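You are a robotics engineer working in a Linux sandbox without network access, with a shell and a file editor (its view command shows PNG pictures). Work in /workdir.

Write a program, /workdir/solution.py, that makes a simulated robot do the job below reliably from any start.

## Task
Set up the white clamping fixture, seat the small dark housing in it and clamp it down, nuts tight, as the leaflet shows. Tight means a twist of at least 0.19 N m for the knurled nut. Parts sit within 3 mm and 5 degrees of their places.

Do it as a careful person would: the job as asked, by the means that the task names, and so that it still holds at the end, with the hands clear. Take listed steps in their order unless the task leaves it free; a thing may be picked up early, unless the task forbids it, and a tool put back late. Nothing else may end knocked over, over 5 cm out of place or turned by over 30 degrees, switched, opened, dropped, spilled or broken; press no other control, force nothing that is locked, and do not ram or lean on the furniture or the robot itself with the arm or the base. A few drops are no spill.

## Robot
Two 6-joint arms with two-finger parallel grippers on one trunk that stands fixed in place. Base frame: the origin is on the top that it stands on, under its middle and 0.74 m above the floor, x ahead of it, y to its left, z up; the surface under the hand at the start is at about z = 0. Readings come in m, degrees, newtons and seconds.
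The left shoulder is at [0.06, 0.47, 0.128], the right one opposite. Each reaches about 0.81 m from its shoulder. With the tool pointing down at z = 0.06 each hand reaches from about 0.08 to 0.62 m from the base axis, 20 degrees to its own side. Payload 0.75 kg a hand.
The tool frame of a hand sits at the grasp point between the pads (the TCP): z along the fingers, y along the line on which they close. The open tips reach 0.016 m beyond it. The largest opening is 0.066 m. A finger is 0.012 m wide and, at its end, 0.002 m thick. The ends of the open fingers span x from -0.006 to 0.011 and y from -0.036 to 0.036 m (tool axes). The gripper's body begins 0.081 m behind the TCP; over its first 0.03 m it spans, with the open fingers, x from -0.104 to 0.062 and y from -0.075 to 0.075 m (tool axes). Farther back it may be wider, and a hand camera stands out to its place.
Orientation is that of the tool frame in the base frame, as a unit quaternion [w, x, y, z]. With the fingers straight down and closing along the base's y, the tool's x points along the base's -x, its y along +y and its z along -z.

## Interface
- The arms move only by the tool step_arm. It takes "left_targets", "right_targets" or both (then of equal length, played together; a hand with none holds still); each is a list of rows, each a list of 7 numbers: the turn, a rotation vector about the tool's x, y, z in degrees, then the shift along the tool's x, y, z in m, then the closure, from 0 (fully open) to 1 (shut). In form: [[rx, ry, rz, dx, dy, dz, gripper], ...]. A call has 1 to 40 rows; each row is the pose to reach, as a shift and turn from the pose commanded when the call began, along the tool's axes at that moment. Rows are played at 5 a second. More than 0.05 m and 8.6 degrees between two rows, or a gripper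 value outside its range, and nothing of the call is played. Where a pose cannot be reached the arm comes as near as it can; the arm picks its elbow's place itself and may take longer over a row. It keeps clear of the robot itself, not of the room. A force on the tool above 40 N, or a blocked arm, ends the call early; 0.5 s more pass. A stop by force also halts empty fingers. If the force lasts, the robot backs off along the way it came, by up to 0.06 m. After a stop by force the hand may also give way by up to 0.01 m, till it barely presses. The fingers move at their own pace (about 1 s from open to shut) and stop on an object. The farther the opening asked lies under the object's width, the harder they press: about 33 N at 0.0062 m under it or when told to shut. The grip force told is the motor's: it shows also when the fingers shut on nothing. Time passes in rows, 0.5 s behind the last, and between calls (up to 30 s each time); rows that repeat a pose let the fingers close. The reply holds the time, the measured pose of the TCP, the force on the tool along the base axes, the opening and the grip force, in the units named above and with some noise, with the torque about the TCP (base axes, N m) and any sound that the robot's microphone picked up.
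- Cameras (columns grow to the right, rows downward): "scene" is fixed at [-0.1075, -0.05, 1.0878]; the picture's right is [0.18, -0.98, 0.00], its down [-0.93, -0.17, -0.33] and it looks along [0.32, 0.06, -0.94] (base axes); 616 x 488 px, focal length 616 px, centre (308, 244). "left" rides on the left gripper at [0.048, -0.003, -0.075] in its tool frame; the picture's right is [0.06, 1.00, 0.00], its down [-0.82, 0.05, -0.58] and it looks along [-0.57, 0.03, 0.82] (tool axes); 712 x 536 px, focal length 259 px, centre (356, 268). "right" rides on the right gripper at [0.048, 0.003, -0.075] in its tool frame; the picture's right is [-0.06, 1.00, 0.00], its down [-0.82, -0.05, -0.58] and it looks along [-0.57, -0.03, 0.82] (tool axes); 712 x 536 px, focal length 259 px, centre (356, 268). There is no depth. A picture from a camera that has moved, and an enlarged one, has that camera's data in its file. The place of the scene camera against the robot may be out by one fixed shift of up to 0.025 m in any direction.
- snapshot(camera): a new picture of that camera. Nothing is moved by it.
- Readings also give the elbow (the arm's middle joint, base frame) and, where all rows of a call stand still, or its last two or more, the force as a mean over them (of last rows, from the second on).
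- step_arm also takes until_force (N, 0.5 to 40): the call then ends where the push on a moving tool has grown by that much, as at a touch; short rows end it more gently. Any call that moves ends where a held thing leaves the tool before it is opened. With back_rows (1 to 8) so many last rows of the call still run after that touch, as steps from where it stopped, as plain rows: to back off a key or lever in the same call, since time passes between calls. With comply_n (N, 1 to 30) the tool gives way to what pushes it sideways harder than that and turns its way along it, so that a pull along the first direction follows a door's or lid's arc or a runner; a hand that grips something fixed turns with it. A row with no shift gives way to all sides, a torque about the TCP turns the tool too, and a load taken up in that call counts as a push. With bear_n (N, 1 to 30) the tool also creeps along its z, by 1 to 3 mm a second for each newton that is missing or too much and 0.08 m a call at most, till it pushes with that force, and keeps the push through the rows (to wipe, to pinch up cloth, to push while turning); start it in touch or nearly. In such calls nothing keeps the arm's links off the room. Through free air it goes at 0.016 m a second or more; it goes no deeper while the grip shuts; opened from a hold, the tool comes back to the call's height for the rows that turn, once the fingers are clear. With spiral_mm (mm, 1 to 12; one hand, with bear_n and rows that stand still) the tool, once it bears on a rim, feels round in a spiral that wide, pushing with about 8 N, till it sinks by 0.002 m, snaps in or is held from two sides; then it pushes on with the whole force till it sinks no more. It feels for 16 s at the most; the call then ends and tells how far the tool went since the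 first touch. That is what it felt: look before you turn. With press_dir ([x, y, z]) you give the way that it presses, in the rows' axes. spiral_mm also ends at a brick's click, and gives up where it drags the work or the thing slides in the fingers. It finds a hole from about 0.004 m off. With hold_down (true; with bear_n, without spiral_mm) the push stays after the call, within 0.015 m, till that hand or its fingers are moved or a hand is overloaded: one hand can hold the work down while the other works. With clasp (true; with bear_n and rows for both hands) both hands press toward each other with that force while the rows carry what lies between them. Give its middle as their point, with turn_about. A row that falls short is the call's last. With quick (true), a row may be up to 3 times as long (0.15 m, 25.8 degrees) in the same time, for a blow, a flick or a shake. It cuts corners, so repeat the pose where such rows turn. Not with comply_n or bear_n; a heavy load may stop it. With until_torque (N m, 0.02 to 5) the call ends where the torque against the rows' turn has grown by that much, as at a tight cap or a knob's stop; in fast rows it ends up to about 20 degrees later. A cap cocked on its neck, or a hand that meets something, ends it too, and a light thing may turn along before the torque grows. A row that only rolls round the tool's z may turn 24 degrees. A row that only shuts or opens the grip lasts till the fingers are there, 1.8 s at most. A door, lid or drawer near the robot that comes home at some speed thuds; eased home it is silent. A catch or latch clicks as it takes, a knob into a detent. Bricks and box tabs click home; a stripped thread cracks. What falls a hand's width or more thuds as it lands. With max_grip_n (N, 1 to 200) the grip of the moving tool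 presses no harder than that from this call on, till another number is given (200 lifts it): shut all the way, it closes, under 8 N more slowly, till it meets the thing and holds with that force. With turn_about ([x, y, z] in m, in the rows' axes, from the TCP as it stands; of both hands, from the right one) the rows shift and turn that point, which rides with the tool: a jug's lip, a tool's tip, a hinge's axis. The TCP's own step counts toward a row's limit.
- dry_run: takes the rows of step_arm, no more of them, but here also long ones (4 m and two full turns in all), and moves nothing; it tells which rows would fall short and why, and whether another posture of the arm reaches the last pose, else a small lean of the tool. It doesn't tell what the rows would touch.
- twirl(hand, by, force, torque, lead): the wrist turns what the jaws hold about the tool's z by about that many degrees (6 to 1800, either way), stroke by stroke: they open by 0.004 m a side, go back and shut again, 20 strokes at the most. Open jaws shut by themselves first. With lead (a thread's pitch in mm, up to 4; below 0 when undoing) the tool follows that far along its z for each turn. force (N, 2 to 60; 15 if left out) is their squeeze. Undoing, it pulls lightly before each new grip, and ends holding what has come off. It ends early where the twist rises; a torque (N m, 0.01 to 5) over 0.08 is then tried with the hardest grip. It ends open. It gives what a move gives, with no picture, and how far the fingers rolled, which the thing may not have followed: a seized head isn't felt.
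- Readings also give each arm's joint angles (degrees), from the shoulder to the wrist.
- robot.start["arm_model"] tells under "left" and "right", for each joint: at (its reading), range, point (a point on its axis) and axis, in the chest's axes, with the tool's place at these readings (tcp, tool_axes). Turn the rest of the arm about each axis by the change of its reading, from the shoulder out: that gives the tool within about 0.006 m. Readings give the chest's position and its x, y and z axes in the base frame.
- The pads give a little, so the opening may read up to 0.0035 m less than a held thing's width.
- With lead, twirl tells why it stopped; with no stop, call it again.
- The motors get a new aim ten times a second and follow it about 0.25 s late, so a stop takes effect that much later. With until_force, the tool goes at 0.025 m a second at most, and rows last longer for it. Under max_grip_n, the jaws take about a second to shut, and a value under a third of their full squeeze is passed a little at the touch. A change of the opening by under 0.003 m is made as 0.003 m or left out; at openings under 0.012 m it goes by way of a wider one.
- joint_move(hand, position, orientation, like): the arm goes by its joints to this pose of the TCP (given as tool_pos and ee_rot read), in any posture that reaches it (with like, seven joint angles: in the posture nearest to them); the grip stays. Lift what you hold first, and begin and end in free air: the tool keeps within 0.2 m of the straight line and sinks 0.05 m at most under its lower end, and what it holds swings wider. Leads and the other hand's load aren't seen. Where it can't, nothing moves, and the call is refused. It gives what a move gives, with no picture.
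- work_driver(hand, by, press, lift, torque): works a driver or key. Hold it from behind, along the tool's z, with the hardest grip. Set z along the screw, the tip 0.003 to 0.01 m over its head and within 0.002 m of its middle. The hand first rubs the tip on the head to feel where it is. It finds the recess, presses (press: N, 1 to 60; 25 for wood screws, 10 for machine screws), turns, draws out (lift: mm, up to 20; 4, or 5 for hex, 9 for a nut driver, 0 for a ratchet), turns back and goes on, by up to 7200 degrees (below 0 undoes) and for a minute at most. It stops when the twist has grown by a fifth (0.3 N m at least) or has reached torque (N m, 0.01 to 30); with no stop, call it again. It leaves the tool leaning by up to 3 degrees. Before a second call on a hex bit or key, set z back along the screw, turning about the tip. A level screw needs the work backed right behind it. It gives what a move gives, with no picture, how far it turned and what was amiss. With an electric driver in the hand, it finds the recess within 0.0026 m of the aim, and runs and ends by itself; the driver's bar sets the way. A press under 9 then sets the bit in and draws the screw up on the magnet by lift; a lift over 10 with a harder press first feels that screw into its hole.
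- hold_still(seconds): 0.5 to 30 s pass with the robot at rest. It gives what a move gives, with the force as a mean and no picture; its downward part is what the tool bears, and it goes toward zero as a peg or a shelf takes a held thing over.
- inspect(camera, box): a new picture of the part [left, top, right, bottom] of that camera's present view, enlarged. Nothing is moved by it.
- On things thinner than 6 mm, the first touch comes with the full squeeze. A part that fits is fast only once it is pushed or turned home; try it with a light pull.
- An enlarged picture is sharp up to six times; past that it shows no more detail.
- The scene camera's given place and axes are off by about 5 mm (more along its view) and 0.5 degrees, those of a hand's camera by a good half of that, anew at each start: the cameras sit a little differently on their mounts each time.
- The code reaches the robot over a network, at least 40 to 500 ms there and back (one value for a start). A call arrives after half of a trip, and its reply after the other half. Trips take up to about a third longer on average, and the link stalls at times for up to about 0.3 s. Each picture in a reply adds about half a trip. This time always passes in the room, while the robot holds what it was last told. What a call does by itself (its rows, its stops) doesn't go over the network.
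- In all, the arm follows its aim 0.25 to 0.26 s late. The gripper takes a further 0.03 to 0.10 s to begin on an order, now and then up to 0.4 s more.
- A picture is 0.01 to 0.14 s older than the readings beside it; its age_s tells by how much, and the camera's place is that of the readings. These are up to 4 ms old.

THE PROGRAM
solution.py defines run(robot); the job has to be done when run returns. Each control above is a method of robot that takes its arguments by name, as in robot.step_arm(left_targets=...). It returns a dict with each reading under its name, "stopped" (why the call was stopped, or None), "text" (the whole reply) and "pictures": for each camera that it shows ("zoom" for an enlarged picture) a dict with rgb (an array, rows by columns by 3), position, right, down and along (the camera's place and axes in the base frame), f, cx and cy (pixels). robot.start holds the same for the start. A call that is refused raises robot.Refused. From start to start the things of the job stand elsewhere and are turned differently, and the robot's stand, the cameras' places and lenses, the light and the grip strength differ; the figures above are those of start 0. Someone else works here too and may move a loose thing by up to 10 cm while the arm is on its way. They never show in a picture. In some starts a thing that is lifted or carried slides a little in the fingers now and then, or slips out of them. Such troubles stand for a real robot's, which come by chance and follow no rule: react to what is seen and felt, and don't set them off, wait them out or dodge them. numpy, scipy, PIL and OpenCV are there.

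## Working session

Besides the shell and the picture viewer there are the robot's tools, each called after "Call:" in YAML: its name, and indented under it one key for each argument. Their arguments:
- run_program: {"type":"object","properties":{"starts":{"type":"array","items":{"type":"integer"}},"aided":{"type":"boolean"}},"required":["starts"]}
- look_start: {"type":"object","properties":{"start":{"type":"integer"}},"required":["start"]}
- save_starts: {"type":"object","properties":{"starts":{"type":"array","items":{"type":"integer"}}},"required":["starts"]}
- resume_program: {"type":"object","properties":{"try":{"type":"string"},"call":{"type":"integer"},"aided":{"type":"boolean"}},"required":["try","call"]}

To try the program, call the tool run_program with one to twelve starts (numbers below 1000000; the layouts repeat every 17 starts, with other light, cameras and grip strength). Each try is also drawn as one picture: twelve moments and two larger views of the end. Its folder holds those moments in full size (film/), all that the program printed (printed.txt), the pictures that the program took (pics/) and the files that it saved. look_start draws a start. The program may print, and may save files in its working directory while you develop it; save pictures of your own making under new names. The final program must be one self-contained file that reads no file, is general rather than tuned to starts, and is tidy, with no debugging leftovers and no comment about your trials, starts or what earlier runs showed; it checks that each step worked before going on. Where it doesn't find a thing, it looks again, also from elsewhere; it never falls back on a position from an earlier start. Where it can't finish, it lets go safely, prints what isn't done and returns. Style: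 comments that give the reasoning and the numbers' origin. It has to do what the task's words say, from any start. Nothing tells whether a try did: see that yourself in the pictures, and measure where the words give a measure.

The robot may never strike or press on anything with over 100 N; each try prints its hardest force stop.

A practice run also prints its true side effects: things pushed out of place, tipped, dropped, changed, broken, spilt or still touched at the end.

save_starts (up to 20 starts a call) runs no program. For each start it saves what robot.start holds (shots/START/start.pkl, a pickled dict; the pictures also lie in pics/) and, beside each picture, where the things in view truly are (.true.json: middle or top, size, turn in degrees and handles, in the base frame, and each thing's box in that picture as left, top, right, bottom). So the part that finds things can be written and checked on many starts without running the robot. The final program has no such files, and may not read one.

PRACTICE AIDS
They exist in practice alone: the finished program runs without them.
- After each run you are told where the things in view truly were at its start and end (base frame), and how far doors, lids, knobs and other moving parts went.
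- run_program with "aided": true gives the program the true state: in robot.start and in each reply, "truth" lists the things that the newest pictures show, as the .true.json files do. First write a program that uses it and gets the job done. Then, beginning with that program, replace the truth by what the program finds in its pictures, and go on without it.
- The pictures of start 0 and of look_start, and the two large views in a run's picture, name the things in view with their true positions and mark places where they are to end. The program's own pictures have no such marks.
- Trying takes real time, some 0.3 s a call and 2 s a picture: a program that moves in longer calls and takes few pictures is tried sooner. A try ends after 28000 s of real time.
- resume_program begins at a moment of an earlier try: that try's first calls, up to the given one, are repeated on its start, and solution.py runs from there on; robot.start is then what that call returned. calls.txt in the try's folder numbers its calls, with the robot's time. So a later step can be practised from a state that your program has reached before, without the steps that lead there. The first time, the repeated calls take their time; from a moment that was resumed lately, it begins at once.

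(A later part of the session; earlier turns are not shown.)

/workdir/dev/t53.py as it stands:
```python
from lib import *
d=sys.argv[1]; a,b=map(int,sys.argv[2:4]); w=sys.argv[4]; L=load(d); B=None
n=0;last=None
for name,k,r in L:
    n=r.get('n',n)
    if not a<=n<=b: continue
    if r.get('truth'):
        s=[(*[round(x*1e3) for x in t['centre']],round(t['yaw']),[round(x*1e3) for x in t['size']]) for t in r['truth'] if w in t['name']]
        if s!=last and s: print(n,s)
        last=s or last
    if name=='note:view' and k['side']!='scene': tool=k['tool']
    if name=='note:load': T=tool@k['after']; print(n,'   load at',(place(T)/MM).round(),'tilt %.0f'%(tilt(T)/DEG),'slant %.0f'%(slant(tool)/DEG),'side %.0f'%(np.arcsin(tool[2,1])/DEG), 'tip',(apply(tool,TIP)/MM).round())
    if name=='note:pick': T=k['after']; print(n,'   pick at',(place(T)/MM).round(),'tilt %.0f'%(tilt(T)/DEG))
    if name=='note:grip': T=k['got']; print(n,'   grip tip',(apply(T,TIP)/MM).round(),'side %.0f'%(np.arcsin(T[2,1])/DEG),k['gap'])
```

Call:
run_program:
  starts: [75,76,77,78,79,80,81,82,83,84,85,86]
  aided: false

```text
start 75: the program ran to its end; ended at 1909 s after 920 calls; force stops 0; side effects: none; picture: runs/039_start75/film.png
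truly, at the start (base frame, m): locating cup middle [0.482, 0.022, 0.015], turned -147.0 degrees; nose pad middle [0.45, 0.195, 0.024], turned -90.0 degrees; small axle housing middle [0.359, -0.222, 0.068], turned 0.0 degrees; brass packing piece middle [0.372, 0.144, 0.01], turned -85.0 degrees; vee saddle middle [0.195, 0.128, 0.012], turned -164.0 degrees; clamp bar middle [0.197, -0.354, 0.006], turned 88.0 degrees; brass packing piece middle [0.277, 0.207, 0.003], turned -69.0 degrees; vee saddle middle [0.229, 0.329, 0.012], turned -142.0 degrees; clamp bar middle [0.179, -0.249, 0.006], turned -81.0 degrees; thick washer middle [0.416, 0.271, 0.003], turned -176.0 degrees; thick washer middle [0.285, 0.095, 0.003], turned -128.0 degrees; thick washer middle [0.239, -0.055, 0.003], turned -90.0 degrees; thick washer middle [0.135, 0.215, 0.003], turned -30.0 degrees; knurled nut middle [0.48, -0.072, 0.01], turned -136.0 degrees; knurled nut middle [0.177, -0.16, 0.01], turned 43.0 degrees; knurled nut middle [0.272, 0.145, 0.01], turned 162.0 degrees
truly, at the end (base frame, m): locating cup middle [0.362, -0.07, 0.026], turned -161.0 degrees; small axle housing middle [0.37, -0.063, 0.087], turned -90.0 degrees; brass packing piece middle [0.369, 0.017, 0.092], turned -90.0 degrees; vee saddle middle [0.37, 0.016, 0.107], turned 90.0 degrees; clamp bar middle [0.37, -0.139, 0.15], turned 89.0 degrees; brass packing piece middle [0.37, -0.14, 0.092], turned -90.0 degrees; vee saddle middle [0.37, -0.139, 0.107], turned 90.0 degrees; clamp bar middle [0.37, 0.017, 0.149], turned 89.0 degrees; thick washer middle [0.399, 0.016, 0.158], turned 15.0 degrees; thick washer middle [0.341, 0.017, 0.158], turned -145.0 degrees; thick washer middle [0.399, -0.14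, 0.159], turned -133.0 degrees; thick washer middle [0.341, -0.139, 0.158], turned 52.0 degrees; knurled nut middle [0.341, -0.139, 0.17], turned 169.0 degrees; knurled nut middle [0.341, 0.017, 0.17], turned 42.0 degrees; knurled nut middle [0.399, -0.139, 0.171], turned 123.0 degrees; knurled nut middle [0.399, 0.017, 0.17], turned 107.0 degrees
[142] Trying again: the nose pad slipped out of the hand (stopped in row 23 (right hand): the held thing left the tool; the commanded pose is now the measured one).
[165] Trying again: the packing piece has turned in the fingers.
[197] Trying again: the packing piece is not where it was seen.

start 76: the program ran to its end; ended at 1869 s after 849 calls; force stops 0; side effects: none; picture: runs/039_start76/film.png
truly, at the start (base frame, m): locating cup middle [0.478, -0.053, 0.015], turned -18.0 degrees; nose pad middle [0.45, 0.095, 0.024], turned -90.0 degrees; small axle housing middle [0.359, -0.322, 0.068], turned 0.0 degrees; brass packing piece middle [0.227, 0.014, 0.003], turned -83.0 degrees; vee saddle middle [0.389, 0.166, 0.012], turned 81.0 degrees; clamp bar middle [0.22, -0.309, 0.006], turned -168.0 degrees; brass packing piece middle [0.35, 0.002, 0.007], turned -95.0 degrees; vee saddle middle [0.289, 0.35, 0.012], turned 179.0 degrees; clamp bar middle [0.136, -0.168, 0.006], turned 141.0 degrees; thick washer middle [0.259, -0.143, 0.003], turned -168.0 degrees; thick washer middle [0.275, 0.083, 0.003], turned -81.0 degrees; thick washer middle [0.503, -0.146, 0.003], turned -97.0 degrees; thick washer middle [0.29, 0.235, 0.003], turned 41.0 degrees; knurled nut middle [0.267, 0.17, 0.01], turned 127.0 degrees; knurled nut middle [0.481, -0.233, 0.01], turned -43.0 degrees; knurled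 nut middle [0.208, -0.122, 0.01], turned 149.0 degrees
truly, at the end (base frame, m): locating cup middle [0.362, -0.169, 0.026], turned -48.0 degrees; small axle housing middle [0.37, -0.163, 0.087], turned -90.0 degrees; brass packing piece middle [0.37, -0.083, 0.092], turned -90.0 degrees; vee saddle middle [0.37, -0.24, 0.107], turned -90.0 degrees; clamp bar middle [0.37, -0.083, 0.149], turned -91.0 degrees; brass packing piece middle [0.37, -0.239, 0.092], turned -90.0 degrees; vee saddle middle [0.369, -0.084, 0.107], turned 90.0 degrees; clamp bar middle [0.37, -0.239, 0.15], turned 89.0 degrees; thick washer middle [0.34, -0.083, 0.158], turned 175.0 degrees; thick washer middle [0.399, -0.084, 0.158], turned -85.0 degrees; thick washer middle [0.399, -0.24, 0.159], turned -101.0 degrees; thick washer middle [0.341, -0.239, 0.158], turned 52.0 degrees; knurled nut middle [0.341, -0.239, 0.17], turned 19.0 degrees; knurled nut middle [0.399, -0.239, 0.171], turned 87.0 degrees; knurled nut middle [0.341, -0.083, 0.17], turned 61.0 degrees; knurled nut middle [0.399, -0.083, 0.17], turned -139.0 degrees
[125] Trying again: the packing piece has turned in the fingers.
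[145] Trying again: the packing piece has turned in the fingers.
[239] Trying again: the vee saddle is not where it was seen.
[291] Trying again: the vee saddle is not where it was seen.

start 77: the program ran to its end; ended at 2036 s after 901 calls; force stops 0; side effects: none; picture: runs/039_start77/film.png
truly, at the start (base frame, m): locating cup middle [0.17, 0.121, 0.015], turned -166.0 degrees; nose pad middle [0.45, 0.095, 0.024], turned -90.0 degrees; small axle housing middle [0.359, -0.322, 0.068], turned 0.0 degrees; brass packing piece middle [0.316, 0.035, 0.01], turned -84.0 degrees; vee saddle middle [0.458, -0.2, 0.012], turned -12.0 degrees; clamp bar middle [0.233, -0.218, 0.006], turned -22.0 degrees; brass packing piece middle [0.296, 0.082, 0.008], turned -88.0 degrees; vee saddle middle [0.304, -0.017, 0.012], turned -71.0 degrees; clamp bar middle [0.194, -0.113, 0.006], turned -103.0 degrees; thick washer middle [0.265, -0.083, 0.003], turned 110.0 degrees; thick washer middle [0.054, 0.168, 0.003], turned 121.0 degrees; thick washer middle [0.252, 0.174, 0.003], turned -110.0 degrees; thick washer middle [0.314, 0.134, 0.003], turned 58.0 degrees; knurled nut middle [0.116, -0.103, 0.01], turned -35.0 degrees; knurled nut middle [0.099, -0.344, 0.01], turned 139.0 degrees; knurled nut middle [0.283, -0.411, 0.01], turned -121.0 degrees
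truly, at the end (base frame, m): locating cup middle [0.362, -0.169, 0.026], turned 0.0 degrees; nose pad middle [0.362, -0.17, 0.025], turned -23.0 degrees; small axle housing middle [0.371, -0.163, 0.087], turned -90.0 degrees; brass packing piece middle [0.37, -0.239, 0.092], turned -90.0 degrees; vee saddle middle [0.371, -0.239, 0.107], turned 90.0 degrees; clamp bar middle [0.37, -0.24, 0.15], turned -90.0 degrees; brass packing piece middle [0.37, -0.083, 0.092], turned -90.0 degrees; vee saddle middle [0.37, -0.084, 0.107], turned -90.0 degrees; clamp bar middle [0.37, -0.083, 0.149], turned -90.0 degrees; thick washer middle [0.34, -0.239, 0.158], turned 142.0 degrees; thick washer middle [0.399, -0.24, 0.159], turned -118.0 degrees; thick washer middle [0.34, -0.084, 0.158], turned -101.0 degrees; knurled nut middle [0.399, -0.239, 0.171], turned -3.0 degrees; knurled nut middle [0.341, -0.239, 0.17], turned -113.0 degrees; knurled nut middle [0.399, -0.083, 0.17], turned -101.0 degrees; knurled nut middle [0.341, -0.083, 0.17], turned -150.0 degrees
[124] Trying again: the packing piece has turned in the fingers.
[159] Trying again: the packing piece is not where it was seen.
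[172] Trying again: the packing piece has turned in the fingers.
[364] Trying again: the thick washer has turned in the fingers.
[602] Trying again: the knurled nut slipped out of the hand (stopped in row 10 (right hand): the held thing left the tool; the commanded pose is now the measured one).

start 78: the program ran to its end; ended at 1436 s after 767 calls; force stops 0; side effects: none; picture: runs/039_start78/film.png
truly, at the start (base frame, m): locating cup middle [0.063, -0.165, 0.015], turned -72.0 degrees; nose pad middle [0.45, -0.005, 0.024], turned -90.0 degrees; small axle housing middle [0.359, -0.422, 0.068], turned 0.0 degrees; brass packing piece middle [0.248, -0.055, 0.003], turned -72.0 degrees; vee saddle middle [0.209, -0.159, 0.012], turned -2.0 degrees; clamp bar middle [0.226, -0.527, 0.006], turned -135.0 degrees; brass packing piece middle [0.298, 0.012, 0.003], turned -82.0 degrees; vee saddle middle [0.468, -0.16, 0.012], turned 12.0 degrees; clamp bar middle [0.474, -0.309, 0.006], turned 49.0 degrees; thick washer middle [0.379, 0.067, 0.003], turned 87.0 degrees; thick washer middle [0.218, 0.046, 0.003], turned -20.0 degrees; thick washer middle [0.334, 0.098, 0.003], turned 127.0 degrees; thick washer middle [0.164, -0.282, 0.003], turned 20.0 degrees; knurled nut middle [0.139, 0.055, 0.01], turned 52.0 degrees; knurled nut middle [0.162, -0.107, 0.01], turned 11.0 degrees; knurled nut middle [0.243, -0.242, 0.01], turned -51.0 degrees
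truly, at the end (base frame, m): locating cup middle [0.362, -0.27, 0.026], turned 47.0 degrees; nose pad middle [0.362, -0.269, 0.025], turned -127.0 degrees; small axle housing middle [0.37, -0.264, 0.087], turned -89.0 degrees; brass packing piece middle [0.37, -0.339, 0.092], turned -90.0 degrees; vee saddle middle [0.369, -0.183, 0.107], turned -90.0 degrees; clamp bar middle [0.37, -0.183, 0.15], turned -91.0 degrees; brass packing piece middle [0.37, -0.184, 0.092], turned -90.0 degrees; vee saddle middle [0.37, -0.339, 0.107], turned 90.0 degrees; clamp bar middle [0.37, -0.34, 0.15], turned 90.0 degrees; thick washer middle [0.399, -0.34, 0.159], turned 65.0 degrees; thick washer middle [0.34, -0.183, 0.158], turned 79.0 degrees; thick washer middle [0.341, -0.339, 0.158], turned 81.0 degrees; knurled nut middle [0.341, -0.339, 0.17], turned -80.0 degrees; knurled nut middle [0.399, -0.339, 0.171], turned 78.0 degrees; knurled nut middle [0.399, -0.183, 0.17], turned -107.0 degrees; knurled nut middle [0.341, -0.183, 0.17], turned -24.0 degrees
[101] Trying again: the fingers shut to 36 mm on the nose pad.
[183] Trying again: the vee saddle is not where it was seen.

start 79: the program ran to its end; ended at 1935 s after 846 calls; force stops 0; side effects: none; picture: runs/039_start79/film.png
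truly, at the start (base frame, m): locating cup middle [0.33, 0.33, 0.015], turned 72.0 degrees; nose pad middle [0.45, 0.195, 0.024], turned -90.0 degrees; small axle housing middle [0.409, -0.304, 0.06], turned 8.0 degrees; brass packing piece middle [0.278, 0.119, 0.003], turned -99.0 degrees; vee saddle middle [0.14, 0.037, 0.012], turned 68.0 degrees; clamp bar middle [0.271, -0.344, 0.006], turned -157.0 degrees; brass packing piece middle [0.312, 0.2, 0.007], turned -61.0 degrees; vee saddle middle [0.021, 0.116, 0.012], turned 120.0 degrees; clamp bar middle [0.177, -0.14, 0.006], turned -95.0 degrees; thick washer middle [0.069, 0.048, 0.003], turned 52.0 degrees; thick washer middle [0.067, 0.266, 0.003], turned -17.0 degrees; thick washer middle [0.144, 0.087, 0.003], turned -72.0 degrees; thick washer middle [0.196, -0.085, 0.003], turned 146.0 degrees; knurled nut middle [0.235, -0.229, 0.01], turned 148.0 degrees; knurled nut middle [0.163, -0.295, 0.01], turned 171.0 degrees; knurled nut middle [0.248, 0.053, 0.01], turned 178.0 degrees
truly, at the end (base frame, m): locating cup middle [0.362, -0.069, 0.026], turned -123.0 degrees; small axle housing middle [0.37, -0.063, 0.087], turned -90.0 degrees; brass packing piece middle [0.37, 0.016, 0.092], turned 90.0 degrees; vee saddle middle [0.37, 0.016, 0.107], turned -90.0 degrees; clamp bar middle [0.37, 0.017, 0.149], turned -91.0 degrees; vee saddle middle [0.37, -0.139, 0.107], turned 90.0 degrees; clamp bar middle [0.37, -0.139, 0.15], turned -91.0 degrees; thick washer middle [0.341, -0.139, 0.158], turned 144.0 degrees; thick washer middle [0.399, -0.14, 0.159], turned 12.0 degrees; thick washer middle [0.399, 0.016, 0.158], turned 3.0 degrees; thick washer middle [0.341, 0.017, 0.158], turned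 9.0 degrees; knurled nut middle [0.341, 0.017, 0.17], turned 105.0 degrees; knurled nut middle [0.399, -0.139, 0.17], turned -128.0 degrees; knurled nut middle [0.399, 0.017, 0.17], turned 109.0 degrees; knurled nut middle [0.341, -0.139, 0.17], turned -56.0 degrees; side gear middle [0.26, -0.51, 0.012], turned -90.0 degrees
[332] Trying again: the thick washer has turned in the fingers.

start 80: the program ran to its end; ended at 2005 s after 892 calls; force stops 0; side effects: none; picture: runs/039_start80/film.png
truly, at the start (base frame, m): locating cup middle [0.455, 0.301, 0.015], turned -94.0 degrees; nose pad middle [0.45, 0.195, 0.024], turned -90.0 degrees; small axle housing middle [0.359, -0.222, 0.068], turned 0.0 degrees; brass packing piece middle [0.297, 0.111, 0.003], turned -109.0 degrees; vee saddle middle [0.172, 0.032, 0.012], turned 23.0 degrees; clamp bar middle [0.157, -0.161, 0.006], turned 30.0 degrees; brass packing piece middle [0.277, 0.18, 0.003], turned -63.0 degrees; vee saddle middle [0.292, 0.291, 0.012], turned 119.0 degrees; clamp bar middle [0.116, -0.258, 0.006], turned 135.0 degrees; thick washer middle [0.212, 0.205, 0.003], turned 91.0 degrees; thick washer middle [0.113, 0.009, 0.003], turned 128.0 degrees; thick washer middle [0.15, 0.31, 0.003], turned 157.0 degrees; thick washer middle [0.414, 0.37, 0.003], turned 51.0 degrees; knurled nut middle [0.04, 0.203, 0.01], turned -78.0 degrees; knurled nut middle [0.238, -0.153, 0.01], turned -140.0 degrees; knurled nut middle [0.267, -0.033, 0.01], turned 12.0 degrees
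truly, at the end (base frame, m): locating cup middle [0.362, -0.069, 0.026], turned 56.0 degrees; small axle housing middle [0.37, -0.063, 0.087], turned -89.0 degrees; brass packing piece middle [0.37, -0.139, 0.092], turned 90.0 degrees; vee saddle middle [0.37, -0.139, 0.107], turned -90.0 degrees; clamp bar middle [0.37, 0.017, 0.15], turned -91.0 degrees; brass packing piece middle [0.37, 0.017, 0.092], turned 90.0 degrees; vee saddle middle [0.369, 0.017, 0.107], turned 90.0 degrees; clamp bar middle [0.37, -0.139, 0.15], turned 89.0 degrees; thick washer middle [0.399, 0.016, 0.158], turned -138.0 degrees; thick washer middle [0.341, -0.139, 0.158], turned 96.0 degrees; thick washer middle [0.399, -0.14, 0.159], turned -41.0 degrees; thick washer middle [0.341, 0.017, 0.158], turned 3.0 degrees; knurled nut middle [0.341, -0.139, 0.17], turned -142.0 degrees; knurled nut middle [0.341, 0.017, 0.17], turned -171.0 degrees; knurled nut middle [0.399, -0.139, 0.171], turned 75.0 degrees; knurled nut middle [0.399, 0.017, 0.17], turned 156.0 degrees
[154] Trying again: the fingers shut to 0 mm on the packing piece.
[207] Trying again: the vee saddle slipped out of the hand (stopped in row 5 (left hand): the held thing left the tool; the commanded pose is now the measured one).
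[374] Trying again: the thick washer has turned in the fingers.
[393] Trying again: the thick washer slipped out of the hand (stopped in row 5 (left hand): the held thing left the tool; the commanded pose is now the measured one).

start 81: the program ran to its end; ended at 2101 s after 1067 calls; force stops 0; side effects: none; picture: runs/039_start81/film.png
truly, at the start (base frame, m): locating cup middle [0.153, 0.169, 0.015], turned -116.0 degrees; nose pad middle [0.45, 0.295, 0.024], turned -90.0 degrees; small axle housing middle [0.367, -0.203, 0.06], turned 11.0 degrees; brass packing piece middle [0.353, 0.22, 0.011], turned -76.0 degrees; vee saddle middle [0.207, 0.432, 0.012], turned -80.0 degrees; clamp bar middle [0.193, -0.164, 0.006], turned 122.0 degrees; brass packing piece middle [0.294, 0.32, 0.003], turned -108.0 degrees; vee saddle middle [0.332, 0.405, 0.012], turned 58.0 degrees; clamp bar middle [0.221, 0.027, 0.006], turned -147.0 degrees; thick washer middle [0.238, 0.161, 0.003], turned -63.0 degrees; thick washer middle [0.067, 0.215, 0.003], turned -99.0 degrees; thick washer middle [0.07, 0.318, 0.003], turned -143.0 degrees; thick washer middle [0.235, 0.113, 0.003], turned 142.0 degrees; knurled nut middle [0.395, 0.322, 0.01], turned -87.0 degrees; knurled nut middle [0.142, 0.077, 0.01], turned -81.0 degrees; knurled nut middle [0.479, 0.098, 0.01], turned -132.0 degrees
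truly, at the end (base frame, m): locating cup middle [0.362, 0.031, 0.026], turned -55.0 degrees; nose pad middle [0.362, 0.03, 0.025], turned -157.0 degrees; small axle housing middle [0.37, 0.037, 0.087], turned -90.0 degrees; brass packing piece middle [0.37, -0.039, 0.092], turned -90.0 degrees; vee saddle middle [0.37, -0.039, 0.107], turned -90.0 degrees; clamp bar middle [0.369, -0.039, 0.15], turned 90.0 degrees; brass packing piece middle [0.371, 0.117, 0.092], turned -90.0 degrees; vee saddle middle [0.371, 0.117, 0.107], turned 90.0 degrees; clamp bar middle [0.37, 0.117, 0.149], turned -91.0 degrees; thick washer middle [0.399, 0.117, 0.158], turned -94.0 degrees; thick washer middle [0.342, -0.039, 0.159], turned -73.0 degrees; thick washer middle [0.399, -0.038, 0.158], turned 157.0 degrees; thick washer middle [0.341, 0.117, 0.158], turned 172.0 degrees; knurled nut middle [0.399, 0.117, 0.17], turned 178.0 degrees; knurled nut middle [0.341, 0.117, 0.17], turned -155.0 degrees; knurled nut middle [0.341, -0.039, 0.171], turned -59.0 degrees
[108] Trying again: the nose pad has turned in the fingers.
[207] Trying again: the vee saddle slipped out of the hand (stopped in row 6 (left hand): the held thing left the tool; the commanded pose is now the measured one).
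[428] Trying again: the thick washer has turned in the fingers.
[476] Trying again: the thick washer has turned in the fingers.
[659] Trying again: no free way for the arm.

start 82: the program ran to its end; ended at 1924 s after 939 calls; force stops 0; side effects: none; picture: runs/039_start82/film.png
truly, at the start (base frame, m): locating cup middle [0.332, 0.272, 0.015], turned 139.0 degrees; nose pad middle [0.45, 0.195, 0.024], turned -90.0 degrees; small axle housing middle [0.359, -0.222, 0.068], turned 0.0 degrees; brass packing piece middle [0.34, 0.142, 0.011], turned -98.0 degrees; vee saddle middle [0.238, 0.116, 0.012], turned 163.0 degrees; clamp bar middle [0.214, -0.319, 0.006], turned -147.0 degrees; brass packing piece middle [0.351, 0.192, 0.011], turned -78.0 degrees; vee saddle middle [0.556, 0.329, 0.012], turned -99.0 degrees; clamp bar middle [0.218, -0.226, 0.006], turned 151.0 degrees; thick washer middle [0.037, 0.129, 0.003], turned 129.0 degrees; thick washer middle [0.218, -0.134, 0.003], turned 179.0 degrees; thick washer middle [0.206, 0.314, 0.003], turned 87.0 degrees; thick washer middle [0.18, -0.01, 0.003], turned 142.0 degrees; knurled nut middle [0.162, 0.133, 0.01], turned -34.0 degrees; knurled nut middle [0.156, -0.096, 0.01], turned -12.0 degrees; knurled nut middle [0.489, -0.101, 0.01], turned -170.0 degrees
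truly, at the end (base frame, m): locating cup middle [0.362, -0.069, 0.026], turned 138.0 degrees; small axle housing middle [0.369, -0.063, 0.087], turned -89.0 degrees; brass packing piece middle [0.369, 0.017, 0.092], turned 90.0 degrees; vee saddle middle [0.369, 0.017, 0.107], turned 90.0 degrees; clamp bar middle [0.37, 0.017, 0.15], turned -91.0 degrees; brass packing piece middle [0.371, -0.139, 0.092], turned -90.0 degrees; vee saddle middle [0.371, -0.139, 0.107], turned -90.0 degrees; clamp bar middle [0.37, -0.139, 0.149], turned 90.0 degrees; thick washer middle [0.341, -0.139, 0.158], turned 170.0 degrees; thick washer middle [0.342, 0.017, 0.16], turned -69.0 degrees; thick washer middle [0.399, 0.017, 0.157], turned -81.0 degrees; knurled nut middle [0.399, 0.017, 0.169], turned 49.0 degrees; knurled nut middle [0.341, -0.139, 0.17], turned 150.0 degrees; knurled nut middle [0.399, -0.139, 0.17], turned 97.0 degrees; knurled nut middle [0.341, 0.017, 0.172], turned 64.0 degrees; side gear middle [0.26, -0.51, 0.012], turned -90.0 degrees
[319] Trying again: the thick washer has turned in the fingers.
[367] Trying again: the thick washer has turned in the fingers.

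start 83: the program ran to its end; ended at 1911 s after 898 calls; force stops 0; side effects: none; picture: runs/039_start83/film.png
truly, at the start (base frame, m): locating cup middle [0.262, -0.037, 0.015], turned -73.0 degrees; nose pad middle [0.45, 0.195, 0.024], turned -90.0 degrees; small axle housing middle [0.359, -0.222, 0.068], turned 0.0 degrees; brass packing piece middle [0.354, 0.134, 0.011], turned -87.0 degrees; vee saddle middle [0.214, 0.076, 0.012], turned -74.0 degrees; clamp bar middle [0.321, -0.325, 0.006], turned 101.0 degrees; brass packing piece middle [0.293, 0.221, 0.003], turned -65.0 degrees; vee saddle middle [0.422, 0.275, 0.012], turned 120.0 degrees; clamp bar middle [0.122, -0.251, 0.006], turned 134.0 degrees; thick washer middle [0.108, 0.09, 0.003], turned 178.0 degrees; thick washer middle [0.219, 0.303, 0.003], turned 18.0 degrees; thick washer middle [0.166, -0.038, 0.003], turned 9.0 degrees; thick washer middle [0.227, 0.127, 0.003], turned -94.0 degrees; knurled nut middle [0.493, -0.207, 0.01], turned -161.0 degrees; knurled nut middle [0.311, 0.295, 0.01], turned -5.0 degrees; knurled nut middle [0.218, -0.113, 0.01], turned -25.0 degrees
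truly, at the end (base frame, m): locating cup middle [0.362, -0.07, 0.026], turned 64.0 degrees; small axle housing middle [0.37, -0.064, 0.087], turned -90.0 degrees; brass packing piece middle [0.37, 0.017, 0.092], turned 90.0 degrees; vee saddle middle [0.37, -0.139, 0.107], turned -90.0 degrees; clamp bar middle [0.37, 0.017, 0.149], turned 89.0 degrees; brass packing piece middle [0.37, -0.139, 0.092], turned -90.0 degrees; vee saddle middle [0.369, 0.016, 0.107], turned -90.0 degrees; clamp bar middle [0.37, -0.139, 0.15], turned 89.0 degrees; thick washer middle [0.34, -0.139, 0.158], turned -167.0 degrees; thick washer middle [0.399, 0.016, 0.158], turned 159.0 degrees; thick washer middle [0.399, -0.14, 0.159], turned -39.0 degrees; thick washer middle [0.341, 0.017, 0.158], turned -98.0 degrees; knurled nut middle [0.341, 0.017, 0.17], turned 139.0 degrees; knurled nut middle [0.399, 0.017, 0.17], turned -69.0 degrees; knurled nut middle [0.341, -0.139, 0.17], turned 178.0 degrees; knurled nut middle [0.399, -0.139, 0.171], turned -46.0 degrees
[550] Trying again: the knurled nut slipped out of the hand (stopped in row 8 (left hand): the held thing left the tool; the commanded pose is now the measured one).

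start 84: the program ran to its end; ended at 1798 s after 918 calls; force stops 0; side effects: none; picture: runs/039_start84/film.png
truly, at the start (base frame, m): locating cup middle [0.392, 0.3, 0.015], turned 159.0 degrees; nose pad middle [0.45, 0.195, 0.024], turned -90.0 degrees; small axle housing middle [0.405, -0.322, 0.06], turned -154.0 degrees; brass packing piece middle [0.229, 0.006, 0.003], turned -103.0 degrees; vee saddle middle [0.186, 0.11, 0.012], turned -54.0 degrees; clamp bar middle [0.177, -0.127, 0.006], turned 95.0 degrees; brass packing piece middle [0.321, 0.22, 0.003], turned -93.0 degrees; vee saddle middle [0.129, 0.019, 0.012], turned 165.0 degrees; clamp bar middle [0.135, -0.298, 0.006], turned 4.0 degrees; thick washer middle [0.258, 0.164, 0.003], turned 155.0 degrees; thick washer middle [0.161, 0.31, 0.003], turned 0.0 degrees; thick washer middle [0.217, 0.301, 0.003], turned -86.0 degrees; thick washer middle [0.154, 0.257, 0.003], turned 78.0 degrees; knurled nut middle [0.473, 0.034, 0.01], turned 98.0 degrees; knurled nut middle [0.094, 0.302, 0.01], turned 153.0 degrees; knurled nut middle [0.211, -0.222, 0.01], turned -121.0 degrees
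truly, at the end (base frame, m): locating cup middle [0.362, -0.069, 0.026], turned -34.0 degrees; nose pad middle [0.362, -0.069, 0.025], turned -21.0 degrees; small axle housing middle [0.37, -0.064, 0.087], turned -90.0 degrees; brass packing piece middle [0.371, 0.017, 0.092], turned 90.0 degrees; vee saddle middle [0.371, 0.017, 0.107], turned 90.0 degrees; clamp bar middle [0.37, 0.016, 0.15], turned -90.0 degrees; brass packing piece middle [0.37, -0.139, 0.092], turned -90.0 degrees; vee saddle middle [0.37, -0.139, 0.107], turned 90.0 degrees; clamp bar middle [0.37, -0.139, 0.15], turned -90.0 degrees; thick washer middle [0.399, -0.14, 0.158], turned 127.0 degrees; thick washer middle [0.399, 0.016, 0.159], turned -11.0 degrees; thick washer middle [0.341, -0.14, 0.158], turned 37.0 degrees; knurled nut middle [0.341, -0.139, 0.17], turned -45.0 degrees; knurled nut middle [0.341, 0.017, 0.17], turned 100.0 degrees; knurled nut middle [0.399, -0.139, 0.17], turned 166.0 degrees; knurled nut middle [0.399, 0.017, 0.171], turned 145.0 degrees

start 85: the program ran to its end; ended at 1539 s after 823 calls; force stops 0; side effects: none; picture: runs/039_start85/film.png
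truly, at the start (base frame, m): locating cup middle [0.271, 0.327, 0.015], turned 95.0 degrees; nose pad middle [0.4, 0.095, 0.024], turned -90.0 degrees; small axle housing middle [0.309, -0.322, 0.068], turned 0.0 degrees; brass packing piece middle [0.189, -0.07, 0.003], turned -98.0 degrees; vee saddle middle [0.077, 0.241, 0.012], turned 179.0 degrees; clamp bar middle [0.449, -0.327, 0.006], turned 39.0 degrees; brass packing piece middle [0.273, 0.108, 0.008], turned -107.0 degrees; vee saddle middle [0.184, 0.217, 0.012], turned 9.0 degrees; clamp bar middle [0.122, -0.142, 0.006], turned -57.0 degrees; thick washer middle [0.066, -0.043, 0.003], turned -148.0 degrees; thick washer middle [0.167, 0.138, 0.003], turned -97.0 degrees; thick washer middle [0.226, -0.017, 0.003], turned -70.0 degrees; thick washer middle [0.129, 0.008, 0.003], turned -179.0 degrees; knurled nut middle [0.409, -0.057, 0.01], turned 175.0 degrees; knurled nut middle [0.08, 0.026, 0.01], turned -115.0 degrees; knurled nut middle [0.176, -0.374, 0.01], turned -140.0 degrees
truly, at the end (base frame, m): locating cup middle [0.312, -0.17, 0.026], turned -164.0 degrees; nose pad middle [0.311, -0.17, 0.025], turned -157.0 degrees; small axle housing middle [0.32, -0.164, 0.087], turned -90.0 degrees; brass packing piece middle [0.319, -0.083, 0.092], turned -90.0 degrees; vee saddle middle [0.32, -0.239, 0.107], turned 90.0 degrees; clamp bar middle [0.32, -0.083, 0.149], turned 89.0 degrees; brass packing piece middle [0.32, -0.239, 0.092], turned -90.0 degrees; vee saddle middle [0.319, -0.083, 0.107], turned 90.0 degrees; clamp bar middle [0.32, -0.239, 0.15], turned -91.0 degrees; thick washer middle [0.29, -0.239, 0.158], turned 130.0 degrees; thick washer middle [0.349, -0.24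, 0.159], turned -160.0 degrees; thick washer middle [0.348, -0.084, 0.158], turned -162.0 degrees; thick washer middle [0.29, -0.083, 0.158], turned -86.0 degrees; knurled nut middle [0.349, -0.239, 0.171], turned -27.0 degrees; knurled nut middle [0.291, -0.239, 0.17], turned 116.0 degrees; knurled nut middle [0.291, -0.083, 0.17], turned 147.0 degrees

start 86: the program ran to its end; ended at 1755 s after 856 calls; force stops 0; side effects: none; picture: runs/039_start86/film.png
truly, at the start (base frame, m): locating cup middle [0.113, 0.151, 0.015], turned 89.0 degrees; nose pad middle [0.35, 0.095, 0.024], turned -90.0 degrees; small axle housing middle [0.259, -0.322, 0.068], turned 0.0 degrees; brass packing piece middle [0.25, 0.019, 0.011], turned -105.0 degrees; vee saddle middle [0.236, 0.236, 0.012], turned 103.0 degrees; clamp bar middle [0.373, -0.186, 0.006], turned 1.0 degrees; brass packing piece middle [0.243, 0.085, 0.011], turned -87.0 degrees; vee saddle middle [0.025, 0.12, 0.012], turned 154.0 degrees; clamp bar middle [-0.002, -0.338, 0.006], turned -83.0 degrees; thick washer middle [0.101, 0.058, 0.003], turned 10.0 degrees; thick washer middle [0.248, 0.144, 0.003], turned 126.0 degrees; thick washer middle [0.121, -0.219, 0.003], turned -73.0 degrees; thick washer middle [0.151, -0.091, 0.003], turned -44.0 degrees; knurled nut middle [0.005, -0.129, 0.01], turned 161.0 degrees; knurled nut middle [0.359, 0.197, 0.01], turned -126.0 degrees; knurled nut middle [0.152, -0.159, 0.01], turned 44.0 degrees
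truly, at the end (base frame, m): locating cup middle [0.262, -0.17, 0.026], turned -77.0 degrees; nose pad middle [0.262, -0.17, 0.025], turned -23.0 degrees; small axle housing middle [0.27, -0.164, 0.087], turned -90.0 degrees; brass packing piece middle [0.27, -0.083, 0.092], turned -90.0 degrees; vee saddle middle [0.269, -0.084, 0.107], turned -90.0 degrees; clamp bar middle [0.27, -0.083, 0.149], turned 89.0 degrees; brass packing piece middle [0.27, -0.239, 0.092], turned -91.0 degrees; vee saddle middle [0.27, -0.239, 0.107], turned -90.0 degrees; clamp bar middle [0.27, -0.239, 0.15], turned -91.0 degrees; thick washer middle [0.24, -0.24, 0.158], turned -57.0 degrees; thick washer middle [0.299, -0.24, 0.159], turned 138.0 degrees; thick washer middle [0.299, -0.084, 0.158], turned -82.0 degrees; thick washer middle [0.24, -0.083, 0.158], turned -85.0 degrees; knurled nut middle [0.241, -0.239, 0.17], turned 28.0 degrees; knurled nut middle [0.241, -0.083, 0.17], turned -153.0 degrees; knurled nut middle [0.299, -0.083, 0.17], turned -48.0 degrees
```

```bash
cd /workdir/dev; cat t44.py; for s in 75 76 77 78 79 80 81 82 83 84 85 86; do timeout 60 python t44.py 039_start$s 2>&1 | tail -6 | cut -c1-260; done
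```

```text
from lib import *
n=0; row=[]
for name,k,r in load(sys.argv[1]):
    n=r.get('n',n)
    if name=='note:step': row.append(k)
    if name=='note:stroke' and k['stopped']: print('   stop at',round(k['z'],2),'M',round(k['M'],2),'gap',k['gap'])
    if name=='note:nut':
        if row: print(n,'nut',k['k'],'fr %.2f'%row[0]['friction'],'tw',' '.join('%.0f'%(100*s['twist']) for s in row),'| spin %.0f/%.0f'%(row[-1]['spin'],row[-1]['angle']),'gap',' '.join('%.1f'%s['gap'] for s in row[-2:]),'yaw',row[0]['yaw'],row[-1]['yaw'],'F',row[-1]['F'])
        else: print(n,'nut',k['k'],'z %.1f'%k['z'],k['bears'])
        row=[]
858 nut 1 fr 0.05 tw 44 | spin 3/4 gap 23.6 yaw [] [] F [0.2, -0.6, 3.7]
874 nut 2 fr 0.05 tw 21 25 29 | spin 11/12 gap 23.2 23.2 yaw [] [] F [1.7, 0.8, -0.5]
885 nut 0 fr 0.01 tw 24 44 | spin 7/8 gap 23.2 23.6 yaw [] [] F [2.2, -4.7, 3.2]
896 nut 3 fr 0.07 tw 22 30 | spin 7/8 gap 23.2 23.4 yaw [] [] F [-0.1, -0.4, 3.0]
907 nut 1 fr 0.01 tw 33 | spin 3/4 gap 23.2 yaw [] [] F [1.0, -3.1, -0.3]
919 nut 2 fr 0.03 tw 12 20 33 | spin 11/12 gap 23.2 23.2 yaw [] [] F [3.6, 2.5, -0.4]
795 nut 1 fr -0.01 tw 45 | spin 3/4 gap 23.6 yaw [] [] F [1.6, 1.6, 3.2]
810 nut 2 fr 0.06 tw 10 14 21 28 28 26 29 | spin 27/28 gap 23.2 23.2 yaw [] [] F [0.1, -1.1, 0.3]
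819 nut 0 fr 0.02 tw 44 | spin 3/4 gap 24.0 yaw [] [] F [2.8, 2.0, 2.6]
828 nut 3 fr 0.06 tw 15 30 | spin 7/8 gap 23.2 23.2 yaw [] [] F [0.9, 0.0, 3.1]
836 nut 1 fr 0.05 tw 39 | spin 3/4 gap 23.2 yaw [] [] F [3.2, 1.5, 1.6]
848 nut 2 fr 0.01 tw 16 30 | spin 7/8 gap 23.2 23.2 yaw [] [] F [1.5, 0.2, -0.1]
841 nut 1 fr 0.04 tw 34 | spin 3/4 gap 24.1 yaw [] [] F [0.3, -2.2, 0.5]
851 nut 2 fr 0.04 tw 22 28 32 | spin 11/12 gap 23.3 23.3 yaw [] [] F [1.6, 1.4, 3.8]
862 nut 0 fr 0.03 tw 24 37 | spin 7/8 gap 23.3 23.3 yaw [] [] F [2.7, 0.9, -0.7]
877 nut 3 fr 0.06 tw 22 28 27 25 27 22 16 | spin 27/28 gap 24.4 24.1 yaw [] [] F [-2.6, -3.0, 5.8]
886 nut 1 fr 0.03 tw 38 | spin 3/4 gap 23.7 yaw [] [] F [1.4, 0.9, 2.4]
900 nut 2 fr 0.04 tw 13 22 24 27 32 | spin 19/20 gap 24.1 24.1 yaw [] [] F [-1.2, 0.4, 2.0]
713 nut 1 fr 0.05 tw 16 28 29 | spin 11/12 gap 23.2 23.6 yaw [] [] F [-0.3, -0.4, 1.4]
726 nut 2 fr 0.06 tw 10 19 19 24 28 | spin 19/20 gap 23.2 23.2 yaw [] [] F [-1.2, -2.0, -0.7]
737 nut 0 fr 0.03 tw 21 31 | spin 7/8 gap 23.2 23.2 yaw [] [] F [1.9, 0.4, 0.4]
747 nut 3 fr 0.03 tw 28 27 27 3 | spin 16/16 gap 24.5 24.2 yaw [] [] F [-3.8, -3.0, 4.7]
755 nut 1 fr 0.03 tw 29 | spin 3/4 gap 23.2 yaw [] [] F [0.6, 0.2, -0.6]
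766 nut 2 fr -0.02 tw 22 26 33 | spin 11/12 gap 23.2 23.2 yaw [] [] F [0.6, -0.9, -0.2]
786 nut 1 fr 0.01 tw 36 | spin 2/4 gap 23.2 yaw [] [] F [-1.9, 1.1, -0.5]
801 nut 2 fr 0.03 tw 20 24 28 29 | spin 15/16 gap 23.0 23.2 yaw [] [] F [-0.8, -1.8, 0.5]
812 nut 0 fr 0.05 tw 25 42 | spin 7/8 gap 23.2 23.4 yaw [] [] F [1.4, -3.9, 5.8]
821 nut 3 fr 0.01 tw 25 34 | spin 7/8 gap 23.0 23.2 yaw [] [] F [-0.2, -1.4, -0.6]
831 nut 1 fr 0.03 tw 29 | spin 3/4 gap 23.0 yaw [] [] F [1.5, -1.9, 4.2]
845 nut 2 fr 0.00 tw 15 28 | spin 7/8 gap 23.0 23.0 yaw [] [] F [-1.9, -1.1, -0.2]
824 nut 1 fr 0.05 tw 28 | spin 3/4 gap 23.2 yaw [] [] F [-0.7, -1.4, 2.5]
840 nut 2 fr 0.05 tw 14 19 25 26 27 21 23 16 | spin 31/32 gap 23.8 23.6 yaw [] [] F [-2.2, -0.7, 0.3]
852 nut 0 fr 0.05 tw 24 29 | spin 7/8 gap 23.8 23.9 yaw [] [] F [-0.2, -1.6, 0.1]
864 nut 3 fr 0.03 tw 26 34 | spin 7/8 gap 23.2 23.4 yaw [] [] F [0.5, -0.2, -0.1]
876 nut 1 fr 0.03 tw 3 25 42 | spin 11/12 gap 23.2 23.4 yaw [] [] F [-2.4, 1.6, 0.6]
891 nut 2 fr 0.05 tw 17 24 31 | spin 11/12 gap 23.4 23.4 yaw [] [] F [-1.4, -0.4, 0.0]
1007 nut 1 fr 0.04 tw 18 36 | spin 7/8 gap 23.2 23.2 yaw [] [] F [1.6, -3.8, 0.1]
1016 nut 2 fr 0.04 tw 26 32 | spin 7/8 gap 23.2 23.6 yaw [] [] F [-1.3, -2.7, 0.9]
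1027 nut 0 fr 0.05 tw 31 | spin 3/4 gap 23.2 yaw [] [] F [1.1, -2.1, 1.3]
1038 nut 3 fr -0.00 tw 0 17 30 | spin 11/12 gap 23.2 23.2 yaw [] [] F [0.1, -0.8, 0.5]
1049 nut 1 fr 0.00 tw 15 43 | spin 7/8 gap 23.2 23.2 yaw [] [] F [-0.5, -0.2, 2.3]
1066 nut 2 fr 0.08 tw 22 27 26 17 | spin 15/16 gap 24.0 24.0 yaw [] [] F [3.6, 3.0, 3.5]
877 nut 1 fr 0.01 tw 6 13 19 19 19 20 21 21 25 24 25 10 | spin 48/48 gap 24.7 24.3 yaw [] [] F [-1.5, 4.5, 0.1]
890 nut 2 fr 0.03 tw 24 26 27 32 | spin 15/16 gap 23.6 23.9 yaw [] [] F [0.4, -1.1, 3.2]
902 nut 0 fr 0.03 tw 17 23 34 | spin 11/12 gap 23.6 23.6 yaw [] [] F [-2.8, 3.2, -0.3]
912 nut 3 fr 0.05 tw 27 31 | spin 7/8 gap 23.6 23.9 yaw [] [] F [0.1, -1.4, 1.5]
924 nut 1 fr 0.03 tw 22 27 37 | spin 11/12 gap 23.9 24.3 yaw [] [] F [-0.3, -1.2, 5.2]
938 nut 2 fr 0.01 tw 36 | spin 3/4 gap 23.6 yaw [] [] F [2.3, 0.7, 2.3]
834 nut 1 fr -0.00 tw 25 43 | spin 7/8 gap 23.0 23.2 yaw [] [] F [-1.0, 0.1, 0.7]
848 nut 2 fr 0.02 tw 17 30 | spin 7/8 gap 23.0 23.0 yaw [] [] F [1.6, 1.0, 0.5]
860 nut 0 fr 0.03 tw 24 41 | spin 7/8 gap 23.7 23.9 yaw [] [] F [-1.7, 2.4, 0.4]
872 nut 3 fr 0.04 tw 27 18 | spin 7/8 gap 23.9 24.2 yaw [] [] F [-0.4, -0.4, 1.7]
885 nut 1 fr 0.05 tw 22 51 | spin 7/8 gap 23.0 23.2 yaw [] [] F [0.9, -2.9, 1.7]
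897 nut 2 fr 0.03 tw 18 25 28 | spin 11/12 gap 23.0 23.0 yaw [] [] F [-1.6, -2.9, -0.5]
855 nut 1 fr 0.04 tw 17 28 | spin 7/8 gap 23.2 23.3 yaw [] [] F [1.5, -2.6, 1.6]
869 nut 2 fr 0.01 tw 21 26 36 | spin 11/12 gap 23.4 23.8 yaw [] [] F [-1.3, -2.7, 0.0]
884 nut 0 fr 0.02 tw 17 26 30 | spin 11/12 gap 23.3 23.4 yaw [] [] F [1.2, -3.3, 1.5]
894 nut 3 fr -0.01 tw 23 42 | spin 7/8 gap 23.2 23.3 yaw [] [] F [2.4, 1.2, 2.1]
906 nut 1 fr 0.06 tw 13 21 33 | spin 11/12 gap 23.3 23.6 yaw [] [] F [0.5, -1.3, 2.3]
917 nut 2 fr 0.05 tw 30 | spin 3/4 gap 23.3 yaw [] [] F [2.7, 1.5, 3.1]
768 nut 1 fr 0.04 tw 46 | spin 3/4 gap 23.4 yaw [] [] F [1.4, 0.9, 2.6]
783 nut 2 fr 0.01 tw 20 22 23 27 23 34 | spin 23/24 gap 23.0 23.0 yaw [] [] F [0.2, -0.8, 0.5]
792 nut 0 fr 0.05 tw 22 33 | spin 7/8 gap 23.0 23.4 yaw [] [] F [1.2, 1.2, 0.7]
802 nut 3 fr 0.03 tw 27 31 | spin 7/8 gap 24.2 24.2 yaw [] [] F [-1.7, -2.1, 2.6]
813 nut 1 fr 0.03 tw 23 40 | spin 7/8 gap 23.0 23.4 yaw [] [] F [1.8, 1.8, 2.0]
822 nut 2 fr 0.00 tw 21 27 33 | spin 11/12 gap 23.0 23.0 yaw [] [] F [1.4, 0.4, 2.7]
803 nut 1 fr 0.03 tw 35 | spin 3/4 gap 23.2 yaw [] [] F [0.0, 0.3, 1.3]
814 nut 2 fr 0.03 tw 13 17 27 32 | spin 15/16 gap 23.2 23.2 yaw [] [] F [1.4, 0.1, 1.4]
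824 nut 0 fr 0.03 tw 19 40 | spin 7/8 gap 23.2 23.2 yaw [] [] F [0.3, -0.9, 0.6]
834 nut 3 fr 0.03 tw 15 33 | spin 7/8 gap 23.2 23.2 yaw [] [] F [0.7, 0.5, -0.5]
843 nut 1 fr 0.03 tw 9 33 | spin 7/8 gap 23.2 23.2 yaw [] [] F [1.0, 0.8, 1.0]
855 nut 2 fr 0.04 tw 11 17 26 27 32 | spin 19/20 gap 23.2 23.2 yaw [] [] F [1.0, -0.8, 1.0]
```

```bash
cd /workdir/dev; python show.py 039_start75 130 160 | cut -c1-170; python t53.py 039_start75 120 330 pad | tail -5; echo; python show.py 039_start81 625 690 | grep -v trim | cut -c1-170; echo; python show.py 039_start82 400 1000 nut checkpoint | cut -c1-150
```

```text
131 pick nose pad moved (-0.5,-0.6,118.8)(-1.1,2.5,1.8) at (231,21,2) slant 6
133 pick nose pad moved (-0.0,0.2,0.8)(-0.0,-0.0,0.2) at (231,21,2) slant 5
134 trim (0.06)(-0.58,-0.42)
135 trim (0.02)(-0.54,-0.29)
136 lower short=2.862 F=0.0
137 lower short=2.741 F=7.3
138 grip nose pad off (0.2,0.3,0.4)(-1.3,1.8,-0.9) gap 36.2 F 3.9 [-1.5, -1.4, 5.7]
141 load nose pad change (-1.2,-1.0,-0.5)(-0.0,0.0,0.4) sup 0.97 gap 36.2
141 plan nose pad right cost 0.6 relay 3.4 slant 7
142 step_arm stopped in row 23 (right hand): the held thing left the tool; the commanded pose is now the measured one
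142 print Trying again: the nose pad slipped out of the hand (stopped in row 23 (right hand): the held thing left the tool; the commanded pose is now the measured one).
149 pad share=0.771
149 checkpoint put on a packing piece left 18 t 330.2
152 pick packing piece moved (-0.0,1.2,11.7)(-1.0,2.3,-7.6) at (374,146,1) slant 9
154 pick packing piece moved (-0.8,9.5,-0.1)(-0.4,-0.0,6.5) at (374,146,7) slant 10
156 pick packing piece moved (-1.5,-2.8,0.4)(0.4,-0.3,-1.8) at (374,146,6) slant 2
157 trim (0.29)(0.79,-0.07)
158 lower short=0.444 F=0.6
159 grip packing piece off (0.4,0.4,-0.3)(-0.7,-0.3,-0.2) gap 13.3 F 29.7 [1.1, -1.4, 1.0]
310    grip tip [ 380. -257.  111.] side 8 0.0065
313    load at [ 360. -226.   35.] tilt 2 slant 9 side 8 tip [ 375. -259.  142.]
315    load at [371. -62.  98.] tilt 2 slant 9 side 9 tip [337. -75. 204.]
318    load at [373. -61.  42.] tilt 0 slant 11 side 10 tip [337. -76. 147.]
326    load at [375. -62.  34.] tilt 1 slant 10 side 10 tip [340. -75. 139.]

625 lower short=5.451 F=8.0
625 enter knurled nut short -0.8 off (-0.4,0.9,0.0)(-0.5,1.1,10.0) F [1.0, 0.1, 8.0]
626 load knurled nut change (0.0,5.2,1.0)(1.6,-0.1,-0.0) sup 0.80 gap 23.2
626 seated knurled nut short 5.5 off (-0.4,0.9,0.0)(-0.5,1.1,10.0) F [1.0, 0.1, 8.0]
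631 confirm knurled nut sup 0.86 err (-2.0,1.8,0.1)(-0.4,-1.1,1.2) n 501
640 stroke z=167.192 tip=[401.511 -39.028 158.125] slant=2.225 gap=20.4 F=[-3.7 -5.2 -3.9] M=0.067 stopped=None
642 stroke z=166.084 tip=[401.899 -37.809 158.506] slant=2.725 gap=20.8 F=[-0.7  1.  -1.1] M=0.11 stopped=None
644 stroke z=164.976 tip=[401.796 -37.987 158.447] slant=2.627 gap=20.8 F=[ 0.6  0.3 -1.2] M=0.06 stopped=None
646 stroke z=163.867 tip=[401.779 -38.344 157.769] slant=2.511 gap=21.2 F=[2.4 2.6 0.4] M=0.081 stopped=None
648 stroke z=162.758 tip=[401.668 -38.692 156.998] slant=2.243 gap=21.2 F=[2.8 4.7 0.9] M=0.085 stopped=None
650 stroke z=161.651 tip=[402.02  -37.172 156.113] slant=2.651 gap=21.2 F=[ 1.5  2.  -3.1] M=0.109 stopped=None
652 stroke z=161.502 tip=[401.707 -39.675 160.639] slant=2.422 gap=23.2 F=[0.2 1.6 2.4] M=0.024 stopped=None
654 nut k=2 z=161.502 angle=inf bears=False
654 checkpoint put on a knurled nut left 3 t 1252.9
657 pick knurled nut moved (0.8,-0.9,-5.0)(-0.9,0.2,1.6) at (481,97,2) slant 6
659 pick knurled nut moved (0.6,-0.1,8.2)(0.2,-1.0,1.5) at (481,96,3) slant 1
659 print Trying again: no free way for the arm.
663 pick knurled nut moved (-0.4,-0.1,-0.6)(-0.2,-0.0,0.1) at (481,96,3) slant 2
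667 lower short=1.742 F=0.0
668 lower short=0.393 F=0.8
669 grip knurled nut off (0.2,-0.1,-0.3)(2.1,-1.4,0.3) gap 23.2 F 29.6 [1.7, -1.0, 1.2]
672 load knurled nut change (1.5,-1.5,-1.9)(-0.9,-0.6,1.7) sup 0.96 gap 23.2
672 plan knurled nut left cost inf relay 2.6 slant 2
674 load knurled nut change (-1.0,3.7,-1.5)(0.1,0.3,1.1) sup 0.84 gap 23.2
676 lower short=-0.033 F=0.0
681 pick knurled nut moved (1.5,0.2,-58.5)(-1.1,-1.7,4.1) at (232,-41,4) slant 3
688 lower short=0.493 F=0.1
689 grip knurled nut off (-0.6,1.3,-0.2)(-0.7,0.5,0.4) gap 24.8 F 29.1 [0.0, 0.6, 0.3]

402 checkpoint put on a thick washer left 8 t 788.9
426 checkpoint put on a thick washer left 7 t 825.4
478 checkpoint put on a knurled nut left 6 t 917.8
527 nut k=0 z=161.502 angle=inf bears=False
527 checkpoint put on a knurled nut left 5 t 1039.5Traceback (most recent call last):
    return bound(*args, **kwds)
numpy._core._exceptions._UFuncOutputCastingError: Cannot cast ufunc 'multiply' output from dtype('float64') to dtype('bool') with casting rule 'same_kind'

During handling of the above exception, another exception occurred:

Traceback (most recent call last):
  File "/workdir/dev/show.py", line 30, in <module>
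    A=sys.argv[1:]; main(A[0],int(A[1]) if len(A)>1 else 0,int(A[2]) if len(A)>2 else 10**9,A[3:] or None)
                    ~~~~^^^^^^^^^^^^^^^^^^^^^^^^^^^^^^^^^^^^^^^^^^^^^^^^^^^^^^^^^^^^^^^^^^^^^^^^^^^^^^^^^^
  File "/workdir/dev/show.py", line 26, in main
    elif name.startswith('note:') and tag not in('lag','found','view','cal','stock','fingers'): s=' '.join(f'{a}={np.round(v,3) if not isinstance(v,(str,bool,type(None))) else v}' for a,v in k.items())
                                                                                                  ~~~~~~~~^^^^^^^^^^^^^^^^^^^^^^^^^^^^^^^^^^^^^^^^^^^^^^^^^^^^^^^^^^^^^^^^^^^^^^^^^^^^^^^^^^^^^^^^^^^^^^^
  File "/workdir/dev/show.py", line 26, in <genexpr>
    elif name.startswith('note:') and tag not in('lag','found','view','cal','stock','fingers'): s=' '.join(f'{a}={np.round(v,3) if not isinstance(v,(str,bool,type(None))) else v}' for a,v in k.items())
                                                                                                                  ~~~~~~~~^^^^^
numpy._core._exceptions._UFuncOutputCastingError: Cannot cast ufunc 'multiply' output from dtype('float64') to dtype('bool') with casting rule 'same_kind'
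```

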